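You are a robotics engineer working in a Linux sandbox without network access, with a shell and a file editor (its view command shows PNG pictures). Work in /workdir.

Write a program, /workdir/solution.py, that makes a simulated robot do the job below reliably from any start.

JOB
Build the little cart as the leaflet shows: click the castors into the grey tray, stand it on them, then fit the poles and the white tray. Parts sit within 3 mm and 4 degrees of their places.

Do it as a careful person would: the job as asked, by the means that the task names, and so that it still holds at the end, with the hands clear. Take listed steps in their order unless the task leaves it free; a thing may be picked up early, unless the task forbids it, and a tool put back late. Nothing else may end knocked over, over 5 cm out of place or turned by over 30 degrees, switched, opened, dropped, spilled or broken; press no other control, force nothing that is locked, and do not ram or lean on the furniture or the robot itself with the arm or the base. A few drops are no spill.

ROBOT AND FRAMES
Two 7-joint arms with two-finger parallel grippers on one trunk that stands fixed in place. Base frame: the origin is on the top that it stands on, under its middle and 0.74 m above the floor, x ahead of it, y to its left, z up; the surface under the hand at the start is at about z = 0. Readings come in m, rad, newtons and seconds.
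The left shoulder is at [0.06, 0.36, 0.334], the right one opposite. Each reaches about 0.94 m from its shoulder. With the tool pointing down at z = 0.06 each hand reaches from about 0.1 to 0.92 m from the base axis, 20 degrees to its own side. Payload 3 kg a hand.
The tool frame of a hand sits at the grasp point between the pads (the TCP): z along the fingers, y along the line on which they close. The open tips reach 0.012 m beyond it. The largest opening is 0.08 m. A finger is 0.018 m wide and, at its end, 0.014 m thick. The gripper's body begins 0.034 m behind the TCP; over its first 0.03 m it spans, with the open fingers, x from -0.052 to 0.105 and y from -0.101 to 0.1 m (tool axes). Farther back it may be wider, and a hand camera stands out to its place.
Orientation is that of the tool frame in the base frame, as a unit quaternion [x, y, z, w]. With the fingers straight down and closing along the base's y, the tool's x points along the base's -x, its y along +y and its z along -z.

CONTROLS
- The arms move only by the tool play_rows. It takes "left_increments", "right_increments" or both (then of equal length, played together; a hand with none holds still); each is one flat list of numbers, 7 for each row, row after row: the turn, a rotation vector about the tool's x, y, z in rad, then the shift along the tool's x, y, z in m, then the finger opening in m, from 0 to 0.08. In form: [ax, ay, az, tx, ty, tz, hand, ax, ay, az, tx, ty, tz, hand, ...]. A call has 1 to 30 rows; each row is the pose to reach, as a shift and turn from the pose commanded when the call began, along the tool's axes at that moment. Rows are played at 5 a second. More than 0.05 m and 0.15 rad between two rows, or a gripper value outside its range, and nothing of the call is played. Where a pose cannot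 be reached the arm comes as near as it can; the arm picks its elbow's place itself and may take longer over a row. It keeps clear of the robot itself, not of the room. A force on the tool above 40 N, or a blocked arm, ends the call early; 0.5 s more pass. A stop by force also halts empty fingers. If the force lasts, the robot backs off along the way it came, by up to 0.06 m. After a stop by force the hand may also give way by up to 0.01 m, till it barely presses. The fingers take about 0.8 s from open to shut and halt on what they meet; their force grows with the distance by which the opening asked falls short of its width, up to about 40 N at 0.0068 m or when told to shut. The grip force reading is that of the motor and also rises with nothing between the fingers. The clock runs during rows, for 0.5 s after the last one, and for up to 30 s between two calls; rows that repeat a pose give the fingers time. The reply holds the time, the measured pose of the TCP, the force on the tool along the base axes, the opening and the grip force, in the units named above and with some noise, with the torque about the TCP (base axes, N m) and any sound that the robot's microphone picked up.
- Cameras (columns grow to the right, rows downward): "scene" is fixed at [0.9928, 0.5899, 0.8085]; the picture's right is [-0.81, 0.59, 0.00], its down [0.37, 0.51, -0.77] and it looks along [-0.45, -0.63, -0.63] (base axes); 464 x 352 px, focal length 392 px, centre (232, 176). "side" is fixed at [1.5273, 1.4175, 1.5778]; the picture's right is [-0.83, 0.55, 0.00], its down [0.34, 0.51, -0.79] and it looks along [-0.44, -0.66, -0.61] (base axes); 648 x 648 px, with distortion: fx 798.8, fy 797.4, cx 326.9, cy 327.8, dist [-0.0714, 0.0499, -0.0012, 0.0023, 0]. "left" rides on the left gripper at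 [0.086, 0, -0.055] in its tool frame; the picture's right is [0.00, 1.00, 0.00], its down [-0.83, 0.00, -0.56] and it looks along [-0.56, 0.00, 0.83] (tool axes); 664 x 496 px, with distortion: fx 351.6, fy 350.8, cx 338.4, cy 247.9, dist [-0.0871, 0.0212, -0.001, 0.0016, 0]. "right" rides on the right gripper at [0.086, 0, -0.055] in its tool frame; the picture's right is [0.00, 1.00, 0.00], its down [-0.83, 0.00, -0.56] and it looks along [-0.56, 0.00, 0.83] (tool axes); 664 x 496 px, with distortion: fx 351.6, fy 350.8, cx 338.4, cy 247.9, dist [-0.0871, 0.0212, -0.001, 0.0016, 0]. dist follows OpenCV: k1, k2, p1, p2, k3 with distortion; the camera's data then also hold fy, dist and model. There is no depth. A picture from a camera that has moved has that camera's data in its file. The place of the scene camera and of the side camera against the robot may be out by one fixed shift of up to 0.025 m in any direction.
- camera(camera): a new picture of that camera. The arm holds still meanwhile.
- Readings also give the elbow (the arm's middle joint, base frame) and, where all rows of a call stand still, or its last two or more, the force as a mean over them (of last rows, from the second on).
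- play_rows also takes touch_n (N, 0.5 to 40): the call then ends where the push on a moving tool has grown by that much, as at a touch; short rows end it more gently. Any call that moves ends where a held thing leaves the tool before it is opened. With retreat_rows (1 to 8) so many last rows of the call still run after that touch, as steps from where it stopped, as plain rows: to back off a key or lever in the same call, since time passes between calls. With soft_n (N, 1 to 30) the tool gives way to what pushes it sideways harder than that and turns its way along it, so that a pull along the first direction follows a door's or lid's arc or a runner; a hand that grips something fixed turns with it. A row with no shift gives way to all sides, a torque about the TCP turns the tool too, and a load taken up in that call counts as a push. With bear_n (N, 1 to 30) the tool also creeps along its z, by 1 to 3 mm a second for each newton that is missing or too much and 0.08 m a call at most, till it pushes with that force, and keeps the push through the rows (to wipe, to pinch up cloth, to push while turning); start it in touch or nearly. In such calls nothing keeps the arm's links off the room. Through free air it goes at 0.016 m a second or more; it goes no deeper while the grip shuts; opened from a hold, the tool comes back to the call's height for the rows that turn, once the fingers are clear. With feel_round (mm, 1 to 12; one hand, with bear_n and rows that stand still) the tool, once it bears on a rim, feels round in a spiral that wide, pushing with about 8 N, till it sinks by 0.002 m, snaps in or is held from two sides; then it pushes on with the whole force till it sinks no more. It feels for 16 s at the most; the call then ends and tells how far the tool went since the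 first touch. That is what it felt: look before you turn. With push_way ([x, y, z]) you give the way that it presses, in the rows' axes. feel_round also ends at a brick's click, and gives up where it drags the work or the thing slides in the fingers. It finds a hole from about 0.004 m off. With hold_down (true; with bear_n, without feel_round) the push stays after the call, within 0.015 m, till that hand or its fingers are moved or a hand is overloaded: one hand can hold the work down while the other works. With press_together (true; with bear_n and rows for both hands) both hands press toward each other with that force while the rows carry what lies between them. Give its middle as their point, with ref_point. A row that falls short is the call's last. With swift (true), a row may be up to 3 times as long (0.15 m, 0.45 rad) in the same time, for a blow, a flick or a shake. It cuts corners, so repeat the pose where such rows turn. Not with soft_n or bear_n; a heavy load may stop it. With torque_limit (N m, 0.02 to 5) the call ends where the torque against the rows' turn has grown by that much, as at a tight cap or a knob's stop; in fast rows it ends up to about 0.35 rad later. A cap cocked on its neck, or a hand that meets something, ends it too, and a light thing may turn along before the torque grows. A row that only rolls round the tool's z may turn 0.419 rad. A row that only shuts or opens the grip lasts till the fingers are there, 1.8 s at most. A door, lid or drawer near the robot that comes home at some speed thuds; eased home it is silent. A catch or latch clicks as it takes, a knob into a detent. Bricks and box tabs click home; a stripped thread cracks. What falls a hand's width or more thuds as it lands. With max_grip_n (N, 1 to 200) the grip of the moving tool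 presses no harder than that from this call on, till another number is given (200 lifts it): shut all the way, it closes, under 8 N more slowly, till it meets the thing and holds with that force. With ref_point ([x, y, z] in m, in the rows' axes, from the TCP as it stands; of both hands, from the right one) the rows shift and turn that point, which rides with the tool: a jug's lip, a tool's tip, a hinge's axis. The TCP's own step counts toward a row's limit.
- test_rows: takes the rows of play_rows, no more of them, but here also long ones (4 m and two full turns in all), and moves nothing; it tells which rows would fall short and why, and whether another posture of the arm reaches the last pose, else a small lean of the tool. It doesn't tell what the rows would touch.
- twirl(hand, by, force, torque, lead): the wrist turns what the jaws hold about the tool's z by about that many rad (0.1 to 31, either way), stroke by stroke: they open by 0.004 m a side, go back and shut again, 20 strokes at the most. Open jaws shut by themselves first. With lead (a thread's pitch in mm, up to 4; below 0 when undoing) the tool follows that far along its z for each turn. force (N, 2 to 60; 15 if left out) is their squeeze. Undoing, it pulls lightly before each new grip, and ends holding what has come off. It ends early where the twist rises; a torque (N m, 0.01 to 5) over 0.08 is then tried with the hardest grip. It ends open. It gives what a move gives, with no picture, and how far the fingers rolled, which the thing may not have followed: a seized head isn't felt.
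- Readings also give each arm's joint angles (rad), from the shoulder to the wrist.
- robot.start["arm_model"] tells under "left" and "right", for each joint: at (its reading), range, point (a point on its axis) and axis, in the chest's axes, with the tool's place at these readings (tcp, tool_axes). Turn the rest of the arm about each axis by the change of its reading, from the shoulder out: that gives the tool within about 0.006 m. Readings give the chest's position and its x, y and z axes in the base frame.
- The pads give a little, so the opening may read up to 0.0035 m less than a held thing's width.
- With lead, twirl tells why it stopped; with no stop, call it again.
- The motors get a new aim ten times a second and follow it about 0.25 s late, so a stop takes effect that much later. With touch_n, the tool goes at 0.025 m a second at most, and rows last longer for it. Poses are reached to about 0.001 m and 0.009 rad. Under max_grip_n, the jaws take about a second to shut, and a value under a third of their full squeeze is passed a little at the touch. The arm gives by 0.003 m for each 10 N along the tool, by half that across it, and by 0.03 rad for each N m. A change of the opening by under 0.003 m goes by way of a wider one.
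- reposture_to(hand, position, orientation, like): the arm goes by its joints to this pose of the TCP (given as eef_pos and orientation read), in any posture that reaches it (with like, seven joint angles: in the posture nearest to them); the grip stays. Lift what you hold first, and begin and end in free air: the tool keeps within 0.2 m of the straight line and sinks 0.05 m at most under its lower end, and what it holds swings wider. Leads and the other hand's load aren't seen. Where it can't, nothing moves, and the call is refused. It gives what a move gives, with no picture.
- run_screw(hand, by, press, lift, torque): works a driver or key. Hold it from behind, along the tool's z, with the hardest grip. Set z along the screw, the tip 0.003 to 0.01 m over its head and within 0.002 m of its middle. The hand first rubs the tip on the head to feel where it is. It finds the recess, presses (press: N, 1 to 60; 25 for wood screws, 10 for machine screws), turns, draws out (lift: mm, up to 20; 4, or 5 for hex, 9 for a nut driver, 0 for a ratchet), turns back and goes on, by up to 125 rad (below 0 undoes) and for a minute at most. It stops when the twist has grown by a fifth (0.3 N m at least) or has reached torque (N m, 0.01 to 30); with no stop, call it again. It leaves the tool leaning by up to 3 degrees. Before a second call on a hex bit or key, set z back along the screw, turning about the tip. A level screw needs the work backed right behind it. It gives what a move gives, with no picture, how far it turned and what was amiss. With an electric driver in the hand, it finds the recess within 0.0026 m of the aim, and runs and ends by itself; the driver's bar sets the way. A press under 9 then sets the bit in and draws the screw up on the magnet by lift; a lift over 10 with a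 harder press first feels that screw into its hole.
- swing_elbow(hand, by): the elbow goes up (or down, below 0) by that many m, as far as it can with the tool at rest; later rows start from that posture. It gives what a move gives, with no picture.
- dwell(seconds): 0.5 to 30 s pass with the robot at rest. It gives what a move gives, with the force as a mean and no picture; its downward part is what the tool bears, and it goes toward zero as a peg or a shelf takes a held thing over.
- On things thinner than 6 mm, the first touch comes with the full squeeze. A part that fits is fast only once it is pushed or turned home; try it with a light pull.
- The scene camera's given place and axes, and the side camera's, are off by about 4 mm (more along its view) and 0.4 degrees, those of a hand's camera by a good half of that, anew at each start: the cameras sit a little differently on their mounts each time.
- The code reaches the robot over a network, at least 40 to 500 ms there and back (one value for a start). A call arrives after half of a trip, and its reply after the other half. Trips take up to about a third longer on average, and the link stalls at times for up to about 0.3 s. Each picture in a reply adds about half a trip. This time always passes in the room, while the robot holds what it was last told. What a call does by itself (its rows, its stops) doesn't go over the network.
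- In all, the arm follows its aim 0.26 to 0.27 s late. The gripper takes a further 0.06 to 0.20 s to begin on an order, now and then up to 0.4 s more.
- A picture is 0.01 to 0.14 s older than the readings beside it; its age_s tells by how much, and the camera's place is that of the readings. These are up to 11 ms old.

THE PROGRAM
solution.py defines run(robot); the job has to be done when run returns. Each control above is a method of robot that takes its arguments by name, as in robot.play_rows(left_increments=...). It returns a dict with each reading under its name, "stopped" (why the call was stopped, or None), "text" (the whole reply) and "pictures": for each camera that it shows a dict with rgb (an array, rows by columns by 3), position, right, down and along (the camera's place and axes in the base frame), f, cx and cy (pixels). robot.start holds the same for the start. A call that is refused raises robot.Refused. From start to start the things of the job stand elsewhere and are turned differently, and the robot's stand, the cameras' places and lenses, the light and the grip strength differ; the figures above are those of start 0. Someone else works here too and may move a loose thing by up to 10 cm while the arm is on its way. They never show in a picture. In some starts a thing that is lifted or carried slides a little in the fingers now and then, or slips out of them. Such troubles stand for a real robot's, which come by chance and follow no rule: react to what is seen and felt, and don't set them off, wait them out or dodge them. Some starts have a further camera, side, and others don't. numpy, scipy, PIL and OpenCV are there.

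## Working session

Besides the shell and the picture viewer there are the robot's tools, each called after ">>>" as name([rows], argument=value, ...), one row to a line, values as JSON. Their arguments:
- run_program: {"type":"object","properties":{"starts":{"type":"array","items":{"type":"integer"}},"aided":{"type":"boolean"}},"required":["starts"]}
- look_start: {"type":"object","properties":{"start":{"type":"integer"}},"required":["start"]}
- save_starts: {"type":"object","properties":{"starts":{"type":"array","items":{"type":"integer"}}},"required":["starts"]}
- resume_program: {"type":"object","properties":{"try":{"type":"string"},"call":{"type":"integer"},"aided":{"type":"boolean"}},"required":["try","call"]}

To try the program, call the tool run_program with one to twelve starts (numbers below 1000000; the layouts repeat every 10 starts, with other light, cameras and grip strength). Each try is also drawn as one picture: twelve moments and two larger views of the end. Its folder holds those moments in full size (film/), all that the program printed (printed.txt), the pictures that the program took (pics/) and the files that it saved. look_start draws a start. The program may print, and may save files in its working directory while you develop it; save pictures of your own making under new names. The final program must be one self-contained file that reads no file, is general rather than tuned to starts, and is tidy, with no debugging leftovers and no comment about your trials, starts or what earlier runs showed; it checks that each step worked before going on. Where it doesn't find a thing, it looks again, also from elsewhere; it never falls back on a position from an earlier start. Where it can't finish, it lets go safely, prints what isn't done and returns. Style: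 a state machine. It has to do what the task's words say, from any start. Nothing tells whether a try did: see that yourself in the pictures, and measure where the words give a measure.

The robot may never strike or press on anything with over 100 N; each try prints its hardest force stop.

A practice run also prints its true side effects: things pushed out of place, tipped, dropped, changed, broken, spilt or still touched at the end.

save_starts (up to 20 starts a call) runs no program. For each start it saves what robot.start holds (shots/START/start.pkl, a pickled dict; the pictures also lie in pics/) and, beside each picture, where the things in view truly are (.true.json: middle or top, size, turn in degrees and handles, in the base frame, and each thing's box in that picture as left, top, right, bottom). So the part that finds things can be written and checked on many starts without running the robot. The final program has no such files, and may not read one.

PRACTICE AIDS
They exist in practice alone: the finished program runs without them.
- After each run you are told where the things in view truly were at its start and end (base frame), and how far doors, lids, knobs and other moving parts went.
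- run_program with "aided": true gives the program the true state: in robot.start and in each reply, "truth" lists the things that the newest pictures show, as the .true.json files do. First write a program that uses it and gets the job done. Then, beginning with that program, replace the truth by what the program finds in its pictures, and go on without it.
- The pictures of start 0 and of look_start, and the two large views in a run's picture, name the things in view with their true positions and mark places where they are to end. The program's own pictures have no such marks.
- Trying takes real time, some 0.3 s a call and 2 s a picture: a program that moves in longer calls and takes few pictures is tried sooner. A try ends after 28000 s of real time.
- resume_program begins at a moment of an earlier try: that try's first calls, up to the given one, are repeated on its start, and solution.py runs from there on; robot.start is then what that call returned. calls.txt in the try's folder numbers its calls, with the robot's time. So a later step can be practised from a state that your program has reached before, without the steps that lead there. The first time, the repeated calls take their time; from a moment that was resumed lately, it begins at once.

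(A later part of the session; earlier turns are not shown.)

```bash
cd /workdir; cat src/a_geometry.py src/b_models.py
```

```text
"""Build the little cart: castors into the grey tray, turn it over, poles, white tray.

The parts are found by fitting models of them to the pictures of the hand cameras.  Moves
are planned against those models, and a state machine checks each step before the next.
Lengths are in metres and angles in degrees, unless a name or a docstring says otherwise.
"""
import itertools

import cv2
import numpy as np
from scipy.spatial.transform import Rotation

# ---------------------------------------------------------------------------- geometry

X, Y, Z = np.eye(3)
MM = 0.001
DOWN = np.diag([-1.0, 1.0, -1.0])


def unit(v):
    return np.asarray(v, float) / (np.linalg.norm(v, axis=-1, keepdims=True) + 1e-12)


def turn(axis, degrees):
    return cv2.Rodrigues(unit(axis) * np.radians(degrees))[0]


def pose(position=(0, 0, 0), rotation=None):
    result = np.eye(4)
    result[:3, 3] = position
    if rotation is not None:
        result[:3, :3] = rotation
    return result


def inverse(frame):
    return pose(-frame[:3, :3].T @ frame[:3, 3], frame[:3, :3].T)


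def apply(frame, points):
    return np.asarray(points, float) @ frame[:3, :3].T + frame[:3, 3]


def shifted(frame, shift):
    return pose(frame[:3, 3] + shift, frame[:3, :3])


def twist(values):
    """The pose given by a shift and a rotation vector (rad)."""
    return pose(values[:3], cv2.Rodrigues(np.array(values[3:6], float))[0])


def rotation_vector(rotation):
    return cv2.Rodrigues(np.ascontiguousarray(rotation))[0].ravel()


def angle_between(a, b):
    return float(np.degrees(np.arccos(np.clip(unit(a) @ unit(b), -1, 1))))


def gap_between(a, b):
    """Distance and angle between two poses."""
    angle = np.linalg.norm(rotation_vector(a[:3, :3].T @ b[:3, :3]))
    return float(np.linalg.norm(a[:3, 3] - b[:3, 3])), float(np.degrees(angle))


def heading(vector):
    return float(np.degrees(np.arctan2(vector[1], vector[0])))


def wrapped(degrees, period=360.0):
    return (degrees + period / 2) % period - period / 2


def axes(z, x_hint=None):
    """The rotation whose z is given and whose x lies nearest to the hint."""
    z = unit(z)
    if x_hint is None:
        x_hint = X if abs(z[0]) < 0.9 else Y
    y = unit(np.cross(z, x_hint))
    return np.column_stack([np.cross(y, z), y, z])


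def tool(position, yaw=0.0, pitch=0.0):
    """A tool pose: fingers down, pitched about their closing line, turned about the vertical."""
    return pose(position, turn(Z, yaw) @ turn(Y, pitch) @ DOWN)


def yaw_and_lean(frame):
    """A tool's orientation as a turn about the vertical and a lean (rad) from fingers down."""
    rotation = frame[:3, :3] @ DOWN
    yaw = np.degrees(np.arctan2(rotation[1, 0] - rotation[0, 1], rotation[0, 0] + rotation[1, 1]))
    return yaw, rotation_vector(turn(Z, -yaw) @ rotation)


def glide(start, end, step, swing, extra_turn=0.0):
    """The poses along a straight move, at most a step and a swing (degrees) apart."""
    (yaw, lean), (end_yaw, end_lean) = yaw_and_lean(start), yaw_and_lean(end)
    spin = wrapped(end_yaw - yaw) + extra_turn
    way = end[:3, 3] - start[:3, 3]
    angle = np.hypot(spin, np.degrees(np.linalg.norm(end_lean - lean)))
    count = int(np.ceil(max(np.linalg.norm(way) / step, angle / swing, 1)))
    return [pose(start[:3, 3] + share * way,
                 turn(Z, yaw + share * spin) @ cv2.Rodrigues(lean + share * (end_lean - lean))[0] @ DOWN)
            for share in np.arange(1, count + 1) / count]


class Solid:
    """A box, or a rod along its own z, for lines of sight and for clearances."""

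    def __init__(self, frame, half, is_rod=False):
        self.frame, self.half, self.is_rod = frame, np.array(half, float), is_rod

    def moved(self, frame):
        return Solid(frame @ self.frame, self.half, self.is_rod)

    def distance(self, points):
        local = np.abs((points - self.frame[:3, 3]) @ self.frame[:3, :3])
        if self.is_rod:
            over = np.stack([np.hypot(local[..., 0], local[..., 1]), local[..., 2]], -1) - self.half[1:]
        else:
            over = local - self.half
        return np.linalg.norm(np.maximum(over, 0), axis=-1) + np.minimum(over.max(-1), 0)

    def hides(self, eye, points, grown=0.0):
        """Which of the points lie behind this solid, seen from the eye."""
        half = np.maximum(self.half + grown, 1e-5)
        start = (eye - self.frame[:3, 3]) @ self.frame[:3, :3]
        ray = (points - eye) @ self.frame[:3, :3] + 1e-12
        a, b = (-half - start) / ray, (half - start) / ray
        enter, leave = np.minimum(a, b), np.maximum(a, b)
        if not self.is_rod:
            enter, leave = enter.max(-1), leave.min(-1)
            return (enter < leave) & (enter < 1) & (leave > 0)
        square = (ray[..., :2] ** 2).sum(-1)
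        middle = -(ray[..., :2] * start[..., :2]).sum(-1) / square
        spread = middle ** 2 - ((start[..., :2] ** 2).sum(-1) - half[0] ** 2) / square
        root = np.sqrt(np.maximum(spread, 0))
        enter, leave = np.maximum(enter[..., 2], middle - root), np.minimum(leave[..., 2], middle + root)
        return (spread > 0) & (enter < leave) & (enter < 1) & (leave > 0)

    def skin(self, spacing):
        """Points that cover the surface, and their outward normals."""
        def spread(half):
            return np.linspace(-half, half, int(np.ceil(2 * half / spacing)) + 1)

        points, normals = [], []
        if self.is_rod:
            radius, half = self.half[1:]
            for r, heights, on_end in [(radius, spread(half), False)] + [
                    (r, (-half, half), True) for r in np.arange(radius - spacing / 2, 0, -spacing)]:
                around = np.linspace(0, 2 * np.pi, max(4, int(2 * np.pi * r / spacing)), endpoint=False)
                for a, z in itertools.product(around, heights):
                    points.append([r * np.cos(a), r * np.sin(a), z])
                    normals.append(Z * np.sign(z) if on_end else [np.cos(a), np.sin(a), 0])
        else:
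            for k, side in itertools.product(range(3), (-1, 1)):
                ranges = [[side * h] if i == k else spread(h) for i, h in enumerate(self.half)]
                face = list(itertools.product(*ranges))
                points += face
                normals += [side * np.eye(3)[k]] * len(face)
        return apply(self.frame, points), np.array(normals) @ self.frame[:3, :3].T


def box(xs, ys, zs):
    """A box from its ranges in mm."""
    ranges = np.array([xs, ys, zs], float) * MM
    return Solid(pose(ranges.mean(1)), np.abs(ranges[:, 1] - ranges[:, 0]) / 2)


def rod(a, b, radius):
    """A rod from its ends and radius in mm."""
    a, b = np.array(a, float) * MM, np.array(b, float) * MM
    return Solid(pose((a + b) / 2, axes(b - a)), [radius * MM, radius * MM, np.linalg.norm(b - a) / 2], True)


def hidden(solids, eye, points, grown=0.0):
    result = np.zeros(points.shape[:-1], bool)
    for solid in solids:
        result |= solid.hides(eye, points, grown)
    return result


def skin_of(solids, spacing):
    return np.vstack([solid.skin(spacing)[0] for solid in solids])


def clearance(solids, points, limit=0.05):
    """The least distance from the points to the solids, counted up to a limit."""
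    points = points.reshape(-1, 3)
    low, high = points.min(0), points.max(0)
    for solid in solids:
        reach = np.abs(solid.frame[:3, :3]) @ solid.half + max(limit, 0)
        near_low, near_high = solid.frame[:3, 3] - reach, solid.frame[:3, 3] + reach
        if (near_low < high).all() and (near_high > low).all():
            near = points[((points > near_low) & (points < near_high)).all(1)]
            if len(near):
                limit = min(limit, solid.distance(near).min())
    return limit


# ------------------------------------------------------------------------------ models
# An edge is a set of rows: point, tangent, outward direction, and whether the outward side
# is the brighter (1), the darker (-1) or either (0).  Shapes are written in mm.

def ring(centre, axis, radius, shade=0, arc=(0, 360), spacing=2.0, x_hint=None):
    count = max(3, int(np.radians(arc[1] - arc[0]) * radius / spacing))
    a = np.radians(arc[0] + (np.arange(count) + 0.5) / count * (arc[1] - arc[0]))
    frame = axes(axis, x_hint)
    outward = np.column_stack([np.cos(a), np.sin(a), 0 * a]) @ frame.T
    points = (np.array(centre) + radius * outward) * MM
    return np.column_stack([points, np.cross(frame[:, 2], outward), outward, np.full(count, shade)])


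def line(a, b, outward, shade=0, spacing=6.0):
    a, b = np.array(a, float), np.array(b, float)
    count = max(2, int(np.linalg.norm(b - a) / spacing))
    points = (a + ((np.arange(count) + 0.5) / count)[:, None] * (b - a)) * MM
    return np.column_stack([points, np.tile(np.r_[unit(b - a), unit(outward), shade], (count, 1))])


def outline(xs, ys, z, corner=0.0, shade=0, spacing=6.0):
    """A level rectangle with rounded corners."""
    edges = []
    for x, side in zip(xs, (-X, X)):
        edges.append(line((x, ys[0] + corner, z), (x, ys[1] - corner, z), side, shade, spacing))
    for y, side in zip(ys, (-Y, Y)):
        edges.append(line((xs[0] + corner, y, z), (xs[1] - corner, y, z), side, shade, spacing))
    if corner:
        for (i, j), start in zip(((1, 1), (0, 1), (0, 0), (1, 0)), range(0, 360, 90)):
            centre = (xs[i] + corner * (1 - 2 * i), ys[j] + corner * (1 - 2 * j), z)
            edges.append(ring(centre, Z, corner, shade, (start, start + 90), spacing / 2))
    return np.vstack(edges)


class Model:
    """The solids of a thing, its fixed edges, and the rods whose flanks show as edges.

    A flank is (rod, shade, lowest z, highest z).  The screens are what hides an edge.
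    """

    def __init__(self, solids, edges, flanks=(), spacing=2.0, screens=None):
        self.solids, self.edges, self.flanks, self.spacing = solids, np.vstack(edges), flanks, spacing
        self.screens = solids if screens is None else screens

    def at(self, frame):
        return [solid.moved(frame) for solid in self.solids]

    def seen_from(self, eye):
        """The edges that show from a point given in the model's own frame."""
        edges = [self.edges]
        for solid, shade, lowest, highest in self.flanks:
            centre, axis, (radius, half) = solid.frame[:3, 3], solid.frame[:3, 2], solid.half[1:]
            toward = (eye - centre) - ((eye - centre) @ axis) * axis
            cosine = radius / (np.linalg.norm(toward) + 1e-9)
            for side in (-1, 1) if cosine < 0.9 else ():
                outward = cosine * unit(toward) + side * np.sqrt(1 - cosine ** 2) * np.cross(axis, unit(toward))
                ends = [(centre + radius * outward + end * half * axis) / MM for end in (-1, 1)]
                flank = line(*ends, outward, shade, self.spacing)
                edges.append(flank[(flank[:, 2] > lowest * MM) & (flank[:, 2] < highest * MM)])
        edges = np.vstack(edges)
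        return edges[~hidden(self.screens, eye, edges[:, :3], -0.3 * MM)]


# A tray: origin between the tops of its corner posts, z out of the open side, x along it.
CORNERS = [(-124, -79), (124, -79), (124, 79), (-124, 79)]
GREY_HEIGHT = 0.042
GREY_RIM = -0.006
GREY_BELLY = -0.030
WHITE_HEIGHT = 0.041
RIB_Y = 0.040
WALL_Y = 0.093
SOCKET_DEPTH = 0.024
WHITE_SOCKET_DEPTH = 0.020


def tray(height, rim, belly, edges):
    shell = [box((-137, 137), (-92, 92), (belly, belly + 4))]
    for side in (-1, 1):
        shell += [box((-126, 126), (92 * side, 95 * side), (belly, rim)),
                  box((137 * side, 140 * side), (-81, 81), (belly, rim)),
                  box((-100, 100), (38 * side, 42 * side), (-height, belly))]
    posts = [rod((x, y, -height), (x, y, 0), 12) for x, y in CORNERS]
    cores = [rod((x, y, 2.5 - height), (x, y, -2.5), 12) for x, y in CORNERS]
    edges = edges + [outline((-140, 140), (-95, 95), z, 16) for z in (rim, belly)]
    return Model(shell + posts, edges, [(post, 0, -height, belly - 1) for post in posts], 2.5, shell + cores)


GREY_BELLY_UP = tray(42, -6, -30, [ring((x, y, -42), Z, 12, -1) for x, y in CORNERS]
                     + [ring((x, y, -40.7), Z, 4.2, 1, spacing=1.0) for x, y in CORNERS]
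                     + [outline((-100, 100), (y - 2, y + 2), -42, 0, -1) for y in (-40, 40)])
GREY_UPRIGHT = tray(42, -6, -30, [ring((x, y, 0), Z, 12, -1) for x, y in CORNERS]
                    + [ring((x, y, -0.7), Z, 8.7, 1) for x, y in CORNERS]
                    + [outline((-137, 137), (-92, 92), -6, 13, 1)])
WHITE_UPRIGHT = tray(41, 0, -24, [ring((x, y, -1), Z, 12, -1) for x, y in CORNERS]
                     + [outline((-137, 137), (-92, 92), 0, 13, 1)])

# The parts board: origin under its middle, x from the poles' block to the castors' block.
BOARD_CASTOR_HOLES = np.array([(x, y, 24) for x in (115, 35) for y in (40, -40)]) * MM
BOARD_POLE_HOLES = np.array([(x, y, 39) for x in (-45, -115) for y in (40, -40)]) * MM
BOARD_POLE_DEPTH = 0.030
BOARD_BLOCKS = [((-155, 155), (-95, 95), 9), ((15, 135), (-70, 70), 24), ((-140, -20), (-70, 70), 39)]
BOARD = Model([box(xs, ys, (0, z)) for xs, ys, z in BOARD_BLOCKS],
              [outline(xs, ys, z) for xs, ys, z in BOARD_BLOCKS])

# A castor: origin in the middle of the axle, z along the stem, x toward the stem's side.
WHEEL_RADIUS = 0.0205
WHEEL_WIDTH = 0.036
SHOULDER = np.array([0.010, 0.0, 0.0265])
STEM_TIP = np.array([0.010, 0.0, 0.0385])
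WHEEL = rod((0, -18, 0), (0, 18, 0), 20.5)
HOOD = rod((0, -16.9, 0), (0, 16.9, 0), 22.4)
HOOD_LIP = -5.0
NECK = rod((10, 0, 10), (10, 0, 26.5), 10)
STEM = rod((10, 0, 26.5), (10, 0, 38.5), 3.9)
TAB = box((-29.2, -16), (-3.4, 3.4), (11.2, 14.7))


def castor():
    edges = [ring((10, 0, 26.4), Z, 9.8, spacing=1.5), ring((10, 0, 38.2), Z, 3.5, spacing=0.7)]
    edges += [line((-29.2, -3.4, z), (-29.2, 3.4, z), -X, 0, 1.5) for z in (11.2, 14.7)]
    flanks = [(rod((0, -4.1, 0), (0, 4.1, 0), 19.8), 0, -30, HOOD_LIP), (HOOD, 0, HOOD_LIP, 30),
              (NECK, 0, 17, 25.5), (STEM, 0, 26.5, 37.5)]
    for side in (-1, 1):
        hub = ring((0, 4.1 * side, 0), Y, 19.8, -1, (16, 164), 1.5, X)
        hub[:, 6:9] = side * Y
        edges += [hub, ring((0, 17.55 * side, 0), Y, 20.05, 1, (16, 164), 1.5, X),
                  ring((0, 17.7 * side, 0), Y, 20, 1, (167, 373), 2, X),
                  ring((0, 16.9 * side, 0), Y, 22.4, 0, (167, 373), 2, X)]
        edges += [line((x * side, -16.9, z), (x * side, 16.9, z), -Z, 0, 2) for x, z in ((21.83, -5.04), (20.36, -4.7))]
        edges += [line((-29.2, 3.4 * side, z), (-19, 3.4 * side, z), side * Y, 0, 1.5) for z in (11.2, 14.7)]
        flanks.append((rod((0, 4.1 * side, 0), (0, 16.5 * side, 0), 20.5), 1, -30, HOOD_LIP))
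    screens = [rod((0, -17.5, 0), (0, 17.5, 0), 19.6), rod((10, 0, 10), (10, 0, 26), 9.7),
               rod((10, 0, 26), (10, 0, 38), 3.6), TAB]
    screens += [rod((x, -16.8, z), (x, 16.8, z), 17.5) for x, z in ((-3.7, 2.8), (0, 4.6), (3.7, 2.8))]
    return Model([rod((0, -18, 1), (0, 18, 1), 21.5), NECK, STEM], edges, flanks, 1.5, screens)


CASTOR = castor()

# A pole: origin in its middle, z along it.
POLE_LENGTH = 0.180
POLE_RADIUS = 0.008
POLE = Model([rod((0, 0, -90), (0, 0, 90), 8)], [ring((0, 0, z), Z, 7.6, spacing=1.5) for z in (-89.6, 89.6)],
             [(rod((0, 0, -88), (0, 0, 88), 8), 0, -90, 90)], spacing=4.0)


def finger_solids(opening):
    """The two fingers in the tool's frame."""
    inner = opening / 2 / MM
    solids = []
    for side in (-1, 1):
        solids.append(box((-9, 9), (side * inner, side * (inner + 14)), (-8, 12)))
        shank = pose(np.array([0, side * (inner + 16), -19]) * MM, turn(X, 26 * side))
        solids.append(Solid(shank, np.array([10.5, 4.5, 15]) * MM))
        solids.append(box((-11, 11), (side * (inner + 11), side * (inner + 27)), (-36, -24)))
    return solids


CAMERA_AT = np.array([0.086, 0.0, -0.055])
CAMERA_LOOKS = unit([-0.56, 0.0, 0.83])
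HAND_SOLIDS = [box((-21, 21), (-101, 101), (-70, -34)), box((-29, 29), (-101, 101), (-108, -70)),
               box((-53, -21), (-19, 19), (-79, -41)), rod((25, 0, -95), (88, 0, -70), 6),
               Solid(pose(np.array([93, 0, -65]) * MM, turn(Y, -34)), np.array([13, 17, 13]) * MM),
               box((-38, 38), (-94, 0), (-150, -110)), box((-6, 6), (0, 104), (-130, -108)),
               rod((0, 0, -108), (0, 0, -260), 46)]
```

```bash
cd /workdir; cat src/c_pictures.py src/e_arms.py
```

```text
# ---------------------------------------------------------------------------- pictures

class Lens:
    """What is learnt about one hand camera: how it sits on its mount, and its colours."""

    def __init__(self):
        self.correction = np.eye(4)
        self.grey = None
        self.table = None


class Picture:
    """One picture of a hand camera, with the tool's pose and the fingers that show in it."""

    def __init__(self, data, lens, tool_pose, opening):
        self.lens, self.tool = lens, tool_pose
        self.rgb = data["rgb"].astype(np.float32)
        left, _, right = np.linalg.svd(np.column_stack([data["right"], data["down"], data["along"]]))
        self.given = pose(data["position"], left @ right)
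        self.focal = np.array([data["f"], data.get("fy", data["f"])], float)
        self.centre = np.array([data["cx"], data["cy"]], float) - 0.5
        self.dist = np.array(data.get("dist", np.zeros(5)), float)
        self.size = np.array(self.rgb.shape[1::-1])
        self.fingers = [solid.moved(tool_pose) for solid in finger_solids(opening)]
        self.smooth = cv2.GaussianBlur(self.rgb, (0, 0), 0.7)
        self.maps = None

    @property
    def frame(self):
        return self.given @ self.lens.correction

    @property
    def eye(self):
        return self.frame[:3, 3]

    def pixels(self, local):
        """Where points given in the camera's own frame show."""
        depth = np.maximum(local[..., 2], 1e-3)
        x, y = np.clip(local[..., 0] / depth, -2, 2), np.clip(local[..., 1] / depth, -2, 2)
        k1, k2, p1, p2, k3 = self.dist
        r2 = x * x + y * y
        radial = 1 + r2 * (k1 + r2 * (k2 + r2 * k3))
        bent = np.stack([x * radial + 2 * p1 * x * y + p2 * (r2 + 2 * x * x),
                         y * radial + p1 * (r2 + 2 * y * y) + 2 * p2 * x * y], -1)
        return np.where((local[..., 2] > 0.01)[..., None], bent * self.focal + self.centre, -1e3)

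    def project(self, points):
        return self.pixels(apply(inverse(self.frame), points))

    def inside(self, pixels, margin=3):
        return ((pixels > margin) & (pixels < self.size - 1 - margin)).all(-1)

    def shows(self, points, screens=()):
        """Which points are in the picture and behind neither the fingers nor the given solids."""
        return (self.inside(self.project(points)) & ~hidden(self.fingers, self.eye, points, 2 * MM)
                & ~hidden(screens, self.eye, points, -0.5 * MM))

    @staticmethod
    def read(image, pixels):
        flat = pixels.reshape(-1, 2).astype(np.float32)
        count = len(flat)
        flat = np.vstack([flat, np.zeros((256 - count % 256, 2), np.float32)]).reshape(-1, 256, 2)
        values = cv2.remap(image, flat, None, cv2.INTER_LINEAR, borderMode=cv2.BORDER_REPLICATE)
        return values.reshape(-1, *image.shape[2:])[:count].reshape(pixels.shape[:-1] + image.shape[2:])

    def step_across(self, pixels, normals, shades, reach):
        """Look along the normals for the step in colour that best matches each edge point.

        Returns how far out it lies, in pixels, and how strong it is.
        """
        far = np.ceil(2.5 * reach.max(initial=1.0)) + 1.5
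        offsets = np.arange(-far, far + 0.1, 0.5)
        spots = pixels[:, None] + offsets[:, None] * normals[:, None]
        along = normals[:, None, ::-1] * (1, -1)
        colours = sum(self.read(self.smooth, spots + k * along) for k in (-1, 0, 1)) / 3
        change = colours[:, 2:] - colours[:, :-2]
        level = colours.mean((1, 2))[:, None] + 25
        bright = change.mean(-1)
        tint = np.linalg.norm(change - bright[..., None], axis=-1)
        wanted = np.where(shades[:, None] * bright >= 0, np.abs(bright), 0)
        strength = np.hypot(wanted, 1.5 * tint) / level
        before, middle, after = strength[:, :-2], strength[:, 1:-1], strength[:, 2:]
        places = offsets[2:-2]
        merit = np.where((middle >= before) & (middle > after), np.sqrt(middle), 0)
        best = (merit * np.exp(-0.5 * (places / reach[:, None]) ** 2)).argmax(1)
        rows = np.arange(len(pixels))
        before, middle, after = before[rows, best], middle[rows, best], after[rows, best]
        fine = np.clip(0.25 * (before - after) / np.minimum(before - 2 * middle + after, -1e-6), -0.25, 0.25)
        return places[best] + fine, middle * (merit[rows, best] > 0)


class Sighting:
    """The edges of a model matched to one picture."""

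    def __init__(self, picture, model, to_camera, within=0.0, screens=()):
        self.picture = picture
        edges = model.seen_from(inverse(to_camera)[:3, 3])
        edges = edges[picture.shows(apply(picture.frame @ to_camera, edges[:, :3]), screens)]
        self.points = edges[:, :3]
        pixels = self.project(to_camera)
        tangents, outward = (picture.pixels(apply(to_camera, self.points + 0.1 * MM * edges[:, k:k + 3])) - pixels
                             for k in (3, 6))
        normals = unit(tangents)[:, ::-1] * (1, -1)
        self.normals = normals * np.where((normals * outward).sum(1) < 0, -1, 1)[:, None]
        self.reach = np.clip(within * picture.focal[0] / apply(to_camera, self.points)[:, 2], 1.0, 20.0)
        self.offsets, self.strengths = picture.step_across(pixels, self.normals, edges[:, 9], self.reach)
        self.targets = (pixels * self.normals).sum(1) + self.offsets
        self.weights = np.clip(self.strengths / 0.05, 0, 1)

    def project(self, to_camera):
        return self.picture.pixels(apply(to_camera, self.points))

    def misses(self, to_camera):
        return (self.project(to_camera) * self.normals).sum(1) - self.targets

    def agreeing(self):
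        return (np.abs(self.offsets) < 1.0) * np.clip(self.strengths / 0.03, 0, 1)


def adjust(views, to_camera, sigmas, spread, screens=()):
    """Find the values that lay the models' edges on those of the pictures.

    views lists (picture, model); to_camera(values, k) is the model's pose in the camera of
    view k; sigmas is the scatter expected of each value, and spread how far an edge may lie
    from its place at first.  Returns the values and the sightings at them.
    """
    sigmas = np.array(sigmas, float)
    values = np.zeros(len(sigmas))
    nudges = np.eye(len(sigmas)) * 1e-5

    def sight(within):
        return [Sighting(picture, model, to_camera(values, k), within, screens)
                for k, (picture, model) in enumerate(views)]

    for within in [spread, *np.geomspace(spread, 0.0004, 2 + int(np.log(spread / 0.0004) / 0.5)), 0.0]:
        sightings = sight(within)

        def misses(at):
            return np.concatenate([s.misses(to_camera(at, k)) for k, s in enumerate(sightings)])

        miss = misses(values)
        slopes = np.column_stack([(misses(values + nudge) - miss) / 1e-5 for nudge in nudges])
        trust = np.concatenate([s.weights for s in sightings]) * 0.25
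        reach = np.concatenate([s.reach for s in sightings])
        step = np.zeros(len(sigmas))
        for _ in range(5):
            weights = trust / (1 + ((miss + slopes @ step) / (0.5 * reach)) ** 2) ** 2
            weighted = slopes.T * weights
            step = -np.linalg.solve(weighted @ slopes + np.diag(sigmas ** -2), weighted @ miss + values / sigmas ** 2)
        values = values + step
    return values, sight(0.0)


def support(sightings):
    """The share of the edge points in view that lie on an edge of the picture."""
    agreeing = np.concatenate([s.agreeing() for s in sightings])
    return float(agreeing.sum() / max(len(agreeing), 40))


FLAT = (0.02, 0.02, 0.0003, 0.001, 0.001, 0.1)
FREE = (0.02, 0.02, 0.02, 0.2, 0.2, 0.2)


def fit(model, guess, pictures, sigmas=FREE, spread=0.005, screens=()):
    """The pose near the guess at which the model matches the pictures, and its support."""
    starts = [inverse(picture.frame) @ guess for picture in pictures]
    values, sightings = adjust([(picture, model) for picture in pictures], lambda v, k: starts[k] @ twist(v),
                               sigmas, spread, screens)
    return guess @ twist(values), support(sightings)


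def calibrate(lens, pictures, model, guess):
    """Correct the camera's seat on its mount from views of one tray from several sides."""
    starts = [inverse(picture.given) @ guess for picture in pictures]
    before = inverse(lens.correction)
    values, sightings = adjust([(picture, model) for picture in pictures],
                               lambda v, k: twist(v[:6]) @ before @ starts[k] @ twist(v[6:]),
                               (0.003,) * 3 + (0.005,) * 3 + FLAT, 0.006)
    lens.correction = inverse(twist(values[:6]) @ before)
    return guess @ twist(values[6:]), support(sightings)


# -------------------------------------------------------------------------------- arms

class Trouble(Exception):
    """A step did not go as planned."""


class Chain:
    """The joints of one arm, to foresee what it reaches and where its links will be."""

    LINKS = ((1, 3, 0.07), (3, 4, 0.065), (4, 6, 0.06))

    def __init__(self, model, chest, tool_pose):
        self.at = np.array(model["at"])
        self.low, self.high = np.array(model["range"]).T + [[0.06], [-0.06]]
        self.points = apply(chest, model["point"])
        self.axes = unit(np.array(model["axis"]) @ chest[:3, :3].T)
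        self.tool = tool_pose

    def forward(self, joints):
        frame, points, directions = np.eye(4), [], []
        for point, axis, change in zip(self.points, self.axes, joints - self.at):
            points.append(frame[:3, :3] @ point + frame[:3, 3])
            directions.append(frame[:3, :3] @ axis)
            rotation = cv2.Rodrigues(axis * change)[0]
            frame = frame @ pose(point - rotation @ point, rotation)
        return frame @ self.tool, np.array(points), np.array(directions)

    def follow(self, poses, joints):
        """The joint angles at the end of a path and the joints' places along it, or None."""
        places = []
        for target in poses:
            for _ in range(12):
                frame, points, directions = self.forward(joints)
                miss = np.r_[target[:3, 3] - frame[:3, 3], 0.3 * rotation_vector(target[:3, :3] @ frame[:3, :3].T)]
                if miss @ miss < 0.002 ** 2:
                    break
                freedom = np.clip(np.minimum(joints - self.low, self.high - joints) / 0.3, 0.15, 1)
                slopes = np.vstack([np.cross(directions, frame[:3, 3] - points).T, 0.3 * directions.T]) * freedom
                step = freedom * (slopes.T @ np.linalg.solve(slopes @ slopes.T + 2e-4 * np.eye(6), miss))
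                joints = np.clip(joints + step / max(1.0, np.abs(step).max() / 0.3), self.low, self.high)
            else:
                return None
            places.append(points)
        return joints, np.array(places)

    def links(self, joints):
        points = self.forward(joints)[1] / MM
        return [rod(points[a], points[b], radius / MM) for a, b, radius in self.LINKS]

    def link_clearance(self, places, solids):
        shares = np.linspace(0, 1, 6)[:, None, None]
        return min(clearance(solids, places[:, a] + shares * (places[:, b] - places[:, a]), radius + 0.05) - radius
                   for a, b, radius in self.LINKS)


class Rig:
    """The robot and its newest readings."""

    def __init__(self, robot):
        self.robot, self.reading = robot, robot.start
        self.left, self.right = Arm(self, "left"), Arm(self, "right")

    def call(self, control, **arguments):
        try:
            self.reading = getattr(self.robot, control)(**arguments)
        except self.robot.Refused as refusal:
            raise Trouble(f"{control} was refused: {refusal}") from refusal
        return self.reading


class Arm:
    """One arm with its gripper and its camera."""

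    HAND = skin_of(HAND_SOLIDS, 0.012)
    TRAVEL_MARGIN = 0.025

    def __init__(self, rig, side):
        self.rig, self.side = rig, side
        self.sign = 1 if side == "left" else -1
        self.lens = Lens()
        self.opening = 0.08
        self.bias = np.zeros(3)
        self.load = np.zeros((0, 3))
        self.heard_click = False
        self.aim = self.tool
        start = rig.robot.start
        chest = pose(start["chest position"], np.array(start["chest axes"]).T)
        self.chain = Chain(start["arm_model"][side], chest, self.tool)

    def read(self, name):
        return np.array(self.rig.reading[f"{self.side}_{name}"], float)

    @property
    def other(self):
        return self.rig.right if self is self.rig.left else self.rig.left

    @property
    def tool(self):
        return pose(self.read("eef_pos") + self.bias, Rotation.from_quat(self.read("orientation")).as_matrix())

    @property
    def width(self):
        return float(self.read("grip_width"))

    @property
    def joints(self):
        return self.read("joint angles")

    @property
    def solids(self):
        hand = [solid.moved(self.tool) for solid in HAND_SOLIDS + finger_solids(self.width)]
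        return hand + self.chain.links(self.joints)

    def look(self):
        """Take a picture.  The camera's place also tells the small bias of the tool's reading."""
        data = self.rig.robot.camera(camera=self.side)["pictures"][self.side]
        change = np.array(data["position"]) - apply(self.tool, CAMERA_AT)
        self.bias, self.aim = self.bias + change, shifted(self.aim, change)
        return Picture(data, self.lens, self.tool, self.width)

    def play(self, poses, **options):
        """Go through the poses; returns why the arm stopped early, or None.

        Rows count from the commanded pose, which is not reported.  The aim keeps track of it
        and is drawn a little toward the measured pose after each call.
        """
        while poses:
            start, rows = self.aim, []
            for target in poses[:30]:
                change = inverse(start) @ target
                rows.append([*rotation_vector(change[:3, :3]), *change[:3, 3], self.opening])
                if np.linalg.norm(rows[-1][:3]) > 2.8:
                    break
            reply = self.rig.call("play_rows", **{f"{self.side}_increments": np.ravel(rows).tolist()}, **options)
            self.heard_click |= "snap" in reply["text"] or "click" in reply["text"]
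            end, poses = poses[len(rows) - 1], poses[len(rows):]
            miss = inverse(end) @ self.tool
            miss = np.r_[miss[:3, 3], rotation_vector(miss[:3, :3])]
            if "on the row's line" in (reply["stopped"] or "") and gap_between(start, end)[1] < 1:
                way = unit(end[:3, 3] - start[:3, 3])
                self.aim = shifted(end, way * (way @ (self.tool[:3, 3] - end[:3, 3])))
                return reply["stopped"]
            if reply["stopped"] or "bear_n" in options:
                self.aim = self.tool
                return reply["stopped"]
            if np.linalg.norm(miss[:3]) > 0.012 or np.linalg.norm(miss[3:]) > 0.06:
                self.aim = end
                return "it fell short"
            self.aim = end @ twist(0.3 * miss)
        return None

    def run(self, poses, **options):
        stopped = self.play(poses, **options)
        if stopped:
            raise Trouble(f"the {self.side} arm stopped: {stopped}")

    def move(self, target, step=0.03, **options):
        self.run(glide(self.aim, target, step, 6), **options)

    def shift(self, way, step=0.03, **options):
        self.move(shifted(self.aim, way), step, **options)

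    def feel(self, target, force, step=0.005):
        """Move toward the target until something is touched; tells whether something was."""
        stopped = self.play(glide(self.aim, target, step, 2), touch_n=force)
        if stopped and "force" not in stopped:
            raise Trouble(f"the {self.side} arm stopped: {stopped}")
        return bool(stopped)

    def grip(self, opening, **options):
        self.opening = opening
        self.play([self.aim] * 3, **options)
        return self.width

    def outline(self, opening=None, load=None):
        """Points on the hand, the fingers and what they hold, in the tool's frame."""
        fingers = skin_of(finger_solids(max(self.opening, self.width) if opening is None else opening), 0.006)
        return np.vstack([self.HAND, fingers, self.load if load is None else load])

    def route(self, target, solids, then=()):
        """The lowest clear path to the target from which the further poses are reached, or None."""
        start, points, solids = self.aim, self.outline(), solids + self.other.solids
        step = 0.03 if len(self.load) else 0.04

        def room(poses):
            return clearance(solids, np.array([apply(frame, points) for frame in poses]))

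        end_margin = min(0.008, room([start]), room([target])) - 0.002
        spin = wrapped(yaw_and_lean(target)[0] - yaw_and_lean(start)[0])
        for extra_turn in (0.0, -360.0 * np.sign(spin)):
            for height in np.arange(max(start[2, 3], target[2, 3]), 0.56, 0.025):
                lifted, above = (shifted(end, (height - end[2, 3]) * Z) for end in (start, target))
                across = glide(lifted, above, step, 7, extra_turn)
                if room(glide(lifted, above, 0.02, 5, extra_turn)) < self.TRAVEL_MARGIN:
                    continue
                rise, sink = glide(start, lifted, step, 7), glide(above, target, step, 7)
                if room(rise + sink) < end_margin:
                    break
                path = rise + across + sink
                followed = self.chain.follow(path + list(then), self.joints)
                if followed is None:
                    break
                if self.chain.link_clearance(followed[1], solids) > 0.005:
                    return path
        return None

    def travel(self, target, solids):
        path = self.route(target, solids)
        if path is None:
            raise Trouble(f"the {self.side} arm has no clear way")
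        self.run(path)

    def raise_elbow(self):
        self.rig.call("swing_elbow", hand=self.side, by=0.3)
```

```bash
cd /workdir; cat off.py devrig.py mont.py build.sh last.sh; cat exp_full.py; cat solution.py | tail -120
```

```text
import pickle,time,os
os.system('sh /workdir/build.sh')
from cart import *
import cart, dev
from mont import mont
def load(path,lenses=None):
    if os.path.exists(f'/workdir/runs/{path}/log.pks'):
        log=[]; f=open(f'/workdir/runs/{path}/log.pks','rb')
        try:
            while True: log.append(pickle.load(f))
        except (EOFError,pickle.UnpicklingError): pass
    else: log=pickle.load(open(f'/workdir/runs/{path}/log.pkl','rb'))
    lenses=lenses or {'left':Lens(),'right':Lens()}
    out=[]
    for l in log:
        h=l['cam']
        if h not in lenses: continue
        T=dev.pose_of(l['rd'],h); T[:3,3]=np.array(l['pic']['position'])-T[:3,:3]@CAMERA_AT
        p=Picture(l['pic'],lenses[h],T,l['rd'][h+'_grip_width']); p.tag=l['tag']; p.call=l.get('call'); p.hand=h; p.truth=l['truth']; p.rd=l['rd']; p.data=l['pic']; out.append(p)
    return out,lenses
def truths(pics,name):
    out=[]
    for p in pics:
        for t in p.truth or []:
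            if name in t['name'] and t['centre'] not in [a['centre'] for a in out]: out.append(t)
    return out
def draw(p,items,scale=2,crop=None,gain=1.0,screens=()):
    """items: (model, frame)"""
    im=np.clip(255*(p.rgb[...,::-1]*gain/255)**0.8,0,255).astype(np.uint8)
    im=cv2.resize(im,None,fx=scale,fy=scale,interpolation=cv2.INTER_CUBIC); allp=[]
    for m,T in items:
        tc=inverse(p.frame)@T; s=Sighting(p,m,tc,0.0,screens); px=s.project(tc); ok=s.agreeing()>0.5
        for q,o in zip(px,ok):
            cv2.circle(im,tuple(int(round(v)) for v in (q+0.5)*scale-0.5),1,(0,255,0) if o else (0,0,255),-1)
        allp.append(px)
    if crop is not None:
        if np.isscalar(crop):
            a=np.vstack(allp); c=(a.min(0)+a.max(0))/2 if len(a) else p.size/2; crop=(c[0],c[1],crop)
        im=cv2.getRectSubPix(im,(int(2*crop[2]*scale),int(2*crop[2]*scale)),(float(int(crop[0]*scale)),float(int(crop[1]*scale))))
    return im
def desc(T): return f"{np.round(T[:3,3]*1000,2)} yaw {heading(T[:3,0]):.2f} z {np.round(T[:3,2],3)}"

def bgr(p,g=0.75): return np.clip(255*(p.rgb[...,::-1]/255)**g,0,255).astype(np.uint8)
np.set_printoptions(precision=4,suppress=True,linewidth=200)
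"""dev wrapper: logs pictures, prints calls"""
import sys,os,pickle,time,atexit
sys.path.insert(0,'/workdir')
import numpy as np
np.set_printoptions(precision=4,suppress=True,linewidth=200)
class Spy:
    def __init__(s,robot,verbose=True,start=None):
        s._r=robot; s.Refused=robot.Refused; s.start=dict(robot.start); s.verbose=verbose; s.tag=''; s.n=0
        s.first=start
        s.rd=robot.start; s.f=open('log.pks','wb'); s.truth=robot.start.get('truth'); s.calls=0
    def camera(s,camera):
        r=s._r.camera(camera=camera); s.truth=r.get('truth'); s.calls+=1
        pickle.dump(dict(rd={k:v for k,v in s.rd.items() if k not in('pictures','arm_model')},pic=r['pictures'][camera],cam=camera,tag=s.tag,truth=r.get('truth'),call=s.calls),s.f); s.f.flush(); s.n+=1
        return r
    def __getattr__(s,name):
        def call(**kw):
            r=getattr(s._r,name)(**kw); s.calls+=1
            if name=='test_rows': return r
            s.rd=r
            h=kw.get('hand') or ('left' if 'left_increments' in kw else 'right')
            extra=[l for l in r['text'].split('\n') if not l.startswith(('left','right','chest','t:'))]
            opts={k:v for k,v in kw.items() if 'increments' not in k}
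            if s.verbose or r['stopped'] or extra:
                print(f'  [{s.calls}]',name[:5],h[0],r['t'],opts or '',(r['stopped'] or '')[:70],r[h+'_eef_pos'],'F',r[h+'_wrist_force'],r[h+'_torque'],'g',r[h+'_grip_width'],[e[:150] for e in extra if e!=r['stopped']] or '')
            return r
        return call
    def tell(s,name):
        r=s.camera('scene'); out=[t for t in r['truth'] if name in t['name']]
        for t in out: print('   T',t['name'],t['centre'],t['yaw'],t['tilt'],t['foot_top_z'])
        return out
def resumed(robot,path,verbose=True):
    import cart
    st=pickle.load(open(path,'rb')); spy=Spy(robot,verbose); spy.start=st['start']; rig=cart.Rig(spy)
    rig.call('dwell',seconds=0.5)
    for a,l in zip((rig.left,rig.right),st['lens']):
        a.lens=l; a.aim=a.tool; a.opening=0 if a.read('finger_force')>5 else min(0.08,a.width)
    return spy,rig,st
def cam(pos,yaw,pitch):
    import cart
    T=cart.tool([0,0,0],yaw,pitch); return cart.shifted(T,np.array(pos)-T[:3,:3]@cart.CAMERA_AT)
def desc(T): return f"{np.round(T[:3,3]*1000,2)} yaw {np.degrees(np.arctan2(T[1,0],T[0,0])):.2f} z {np.round(T[:3,2],4)}"
import sys,cv2,numpy as np
def mont(files,out,cols=3,scale=1.0,size=None):
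    ims=[cv2.imread(f) if isinstance(f,str) else f for f in files]
    ims=[i for i in ims if i is not None]
    if scale!=1: ims=[cv2.resize(i,None,fx=scale,fy=scale,interpolation=cv2.INTER_AREA if scale<1 else cv2.INTER_CUBIC) for i in ims]
    h=max(i.shape[0] for i in ims);w=max(i.shape[1] for i in ims)
    rows=(len(ims)+cols-1)//cols
    M=np.zeros((rows*h,cols*w,3),np.uint8)
    for k,i in enumerate(ims):
        M[k//cols*h:k//cols*h+i.shape[0],k%cols*w:k%cols*w+i.shape[1]]=i
    cv2.imwrite(out,M)
if __name__=='__main__':
    mont(sys.argv[4:],sys.argv[1],int(sys.argv[2]),float(sys.argv[3]))
cd /workdir && cat src/*.py > cart.py
cat $(ls -d /workdir/runs/* | tail -${1:-1} | head -1)/printed.txt | sed 's/ q \[[^]]*\]//' | cut -c1-330
import sys; sys.path.insert(0,'/workdir')
from devrig import *
from cart import *
def cam(pos,yaw,pitch):
    T=tool([0,0,0],yaw,pitch); return shifted(T,np.array(pos)-T[:3,:3]@CAMERA_AT)
def desc(T): return f"{np.round(T[:3,3]*1000,2)} yaw {heading(T[:3,0]):.2f} z {np.round(T[:3,2],3)}"
def run(robot):
    spy=Spy(robot,False); rig=Rig(spy); L,R=rig.left,rig.right
    g=np.array([0.483,-0.058,0]); G=pose(g,turn(Z,84)@turn(X,180)); W=pose([0.567,0.244,0.041],turn(Z,4)); B=pose([0.51,-0.403,0])
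    poles=[pose(apply(B,np.array(h)*MM)*[1,1,0]+[0,0,0.099]) for h in BOARD_POLE_HOLES]
    room=[box((-500,1500),(-1500,1500),(-100,0)),box((-500,1500),(-900,-700),(0,2000)),Solid(pose([0.28,-0.03,0],turn(Y,-25))@pose([-0.05,0,0.15]),[0.05,0.25,0.15])]+BOARD.at(B)+[s for p in poles for s in POLE.at(p)]+WHITE_UPRIGHT.at(W)
    spy.tag='calib'
    for arm,views in ((L,(([0,0,0.36],0,25),([-0.11,0,0.3],0,0),([0,0.07,0.36],-90,15),([0.10,0,0.3],-150,0))),(R,(([0,0,0.32],0,25),([-0.11,0,0.27],0,0),([0,-0.07,0.35],90,15),([0.10,0,0.27],170,0),([0.0,0,0.33],170,25)))):
        pics=[]
        for off,yaw,pitch in views:
            arm.travel(cam(g+off,yaw,pitch),room); pics.append(arm.look())
        G,s=calibrate(arm.lens,pics,GREY_BELLY_UP,G); print(desc(G),s)
        if arm is L: L.travel(tool([0.45,0.4,0.35],-45),room)
    R.travel(cam([0.6,-0.4,0.35],180,25),room); p1=R.look()
    B,s=fit(BOARD,B,[p1],FLAT); print('board',desc(B),s)
    spy.verbose=True
    for k in range(4):
        C=pose(apply(B,np.array(BOARD_CASTOR_HOLES[k])*MM)*[1,1,0]+[-0.01,0,0.052],DOWN@turn(Z,180))
        grasp=tool(C[:3,3]+[0.005 if k>1 else 0,0,0.002],180)
        R.opening=0.056; spy.tag=f'over{k}'
        R.travel(shifted(grasp,0.06*Z),room); R.look()
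        R.feel(grasp,5); R.grip(0); spy.tag=f'held{k}'; R.look()
        hold=inverse(R.tool)@C
        R.shift(0.04*Z,0.008); spy.tag=f'lifted{k}'; R.look()
        hole=apply(G,np.array([*CORNERS[k],-42])*MM)
        Rc=turn(Z,heading(G[:3,0])-90)@C[:3,:3]
        goal=pose(hole-Rc@[TRAIL,0,SHOULDER],Rc)@inverse(hold)
        R.travel(shifted(goal,0.04*Z),room); spy.tag=f'hover{k}'; p=R.look()
        G,s=fit(GREY_BELLY_UP,G,[p],FLAT,0.004,[WHEELS[0].moved(R.tool@hold),WHEELS[1].moved(R.tool@hold),HOOD.moved(R.tool@hold)]); print('tray',desc(G),s)
        hole=apply(G,np.array([*CORNERS[k],-42])*MM); goal=pose(hole-Rc@[TRAIL,0,SHOULDER],Rc)@inverse(hold)
        R.move(shifted(goal,0.016*Z))
        R.heard_click=False
        R.feel(shifted(goal,-0.003*Z),10,0.002); print('depth',(R.tool-goal)[:3,3]*1000,R.heard_click)
        R.grip(0.056); R.shift(0.08*Z)
    spy.tell('castor')
    spy.tag='castors in'
    R.travel(cam(g+[0,0,0.36],170,25),room); p=R.look(); G,s=fit(GREY_BELLY_UP,G,[p],FLAT); print('tray',desc(G),s)
    yaw=heading(G[:3,0]); grasp=tool(apply(G,[0,RIB_Y,-0.0433]),yaw); R.opening=0.03
    R.travel(shifted(grasp,0.1*Z),room); R.feel(grasp,4); R.grip(0)
    hold=inverse(R.tool)@G
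    R.shift(0.05*Z,0.005); spy.tag='rib'; R.look()
    R.move(tool([0.52,0,0.23],90),0.02); R.move(pose([0.52,0,0.23],turn(X,90)@turn(Z,90)@DOWN),0.02)
    G=R.tool@hold; print('tray',desc(G))
    RL=turn(X,-90)@turn(Z,-90)@DOWN
    L.move(tool([0.48,0.25,0.32],-90)); L.move(pose([0.48,0.25,0.23],RL)); spy.tag='inside'; p=L.look()
    G2,s=fit(GREY_UPRIGHT,G,[p],FREE); print('tray',desc(G2),s)
    side=np.sign(G[0,1]); grasp=pose(apply(G,[0,side*WALL_Y,-0.0125]),RL); L.opening=0.04
    L.move(shifted(grasp,0.07*Y)); L.look(); L.feel(grasp,4); L.grip(0); L.look()
    hold=inverse(L.tool)@G
    R.grip(0.04); R.shift(-0.12*Y); R.move(tool([0.5,-0.35,0.38],90)); R.raise_elbow(); print(R.joints,R.read('elbow'))
    G=pose([0.49,-0.07,0.089],turn(Z,90))
    if (G@inverse(hold))[0,3]<G[0,3]: G=G@pose(rotation=turn(Z,180))
    goal=G@inverse(hold)
    L.move(shifted(goal,0.12*Z),0.02); L.move(shifted(goal,0.02*Z),0.02); spy.tag='down'; L.look(); L.feel(shifted(goal,-0.01*Z),4); print('set',(L.tool-goal)[:3,3]*1000)
    L.grip(0.04); L.shift(0.15*Z); L.raise_elbow(); print(L.joints,L.read('elbow')); spy.tell('grey')
    L.opening=0.08; L.travel(tool([0.45,0.4,0.35],-45),room); L.raise_elbow(); print(L.joints,L.read('elbow'))
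    spy.tag='cart'; R.opening=0.08
    R.travel(cam([0.49,-0.07,0.42],170,25),room); p=R.look(); G,s=fit(GREY_UPRIGHT,G,[p],FLAT); print('tray',desc(G),s)
    pickle.dump(dict(G=G,B=B,W=W,lens=[L.lens,R.lens],start=robot.start),open('/workdir/v/state.pkl','wb'))
import sys; sys.path.insert(0,'/workdir')
from devrig import *
from cart import *
def run(robot):
    spy,rig,st=resumed(robot,'/workdir/v/state13.pkl',False); L,R=rig.left,rig.right; G,B,W=st['G'],st['B'],st['W']
    poles=[pose(apply(B,np.array(h)*MM)*[1,1,0]+[0,0,0.099]) for h in BOARD_POLE_HOLES]
    room=[box((-500,1500),(-1500,1500),(-100,0)),box((-500,1500),(-900,-700),(0,2000)),Solid(pose([0.28,-0.03,0],turn(Y,-25))@pose([-0.05,0,0.15]),[0.05,0.25,0.15])]+BOARD.at(B)+WHITE_UPRIGHT.at(W)+GREY_UPRIGHT.at(G)+[s for p in poles for s in POLE.at(p)]
    spy.tag='cartview'
    def view(t,d,yaw,pitch):
        T=tool([0,0,0],yaw,pitch); return shifted(T,np.array(t)-T[:3,:3]@(CAMERA_AT+d*CAMERA_LOOKS))
    for t,d,yaw,pitch in (([0.49,-0.07,0.08],0.3,170,0),([0.56,0.05,0.08],0.16,170,0),([0.56,0.05,0.08],0.16,170,30),([0.41,0.05,0.08],0.16,90,0),([0.41,-0.19,0.08],0.2,90,10),([0.49,-0.07,0.08],0.3,90,0),([0.56,0.05,0.08],0.16,0,0),([0.49,-0.07,0.08],0.3,0,20),([0.56,-0.19,0.08],0.16,-45,-15)):
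        try: R.travel(view(t,d,yaw,pitch),room); R.look()
        except Trouble as e: print(t,e)
    R.travel(tool([0.5,-0.4,0.35],0),room)
    spy.tag='cartside'
    for t,d,yaw,pitch in (([0.49,0.06,0.07],0.22,-90,-25),([0.56,0.06,0.07],0.2,-135,-30)):
        try: L.travel(view(t,d,yaw,pitch),room); L.look()
        except Trouble as e: print(t,e)
```

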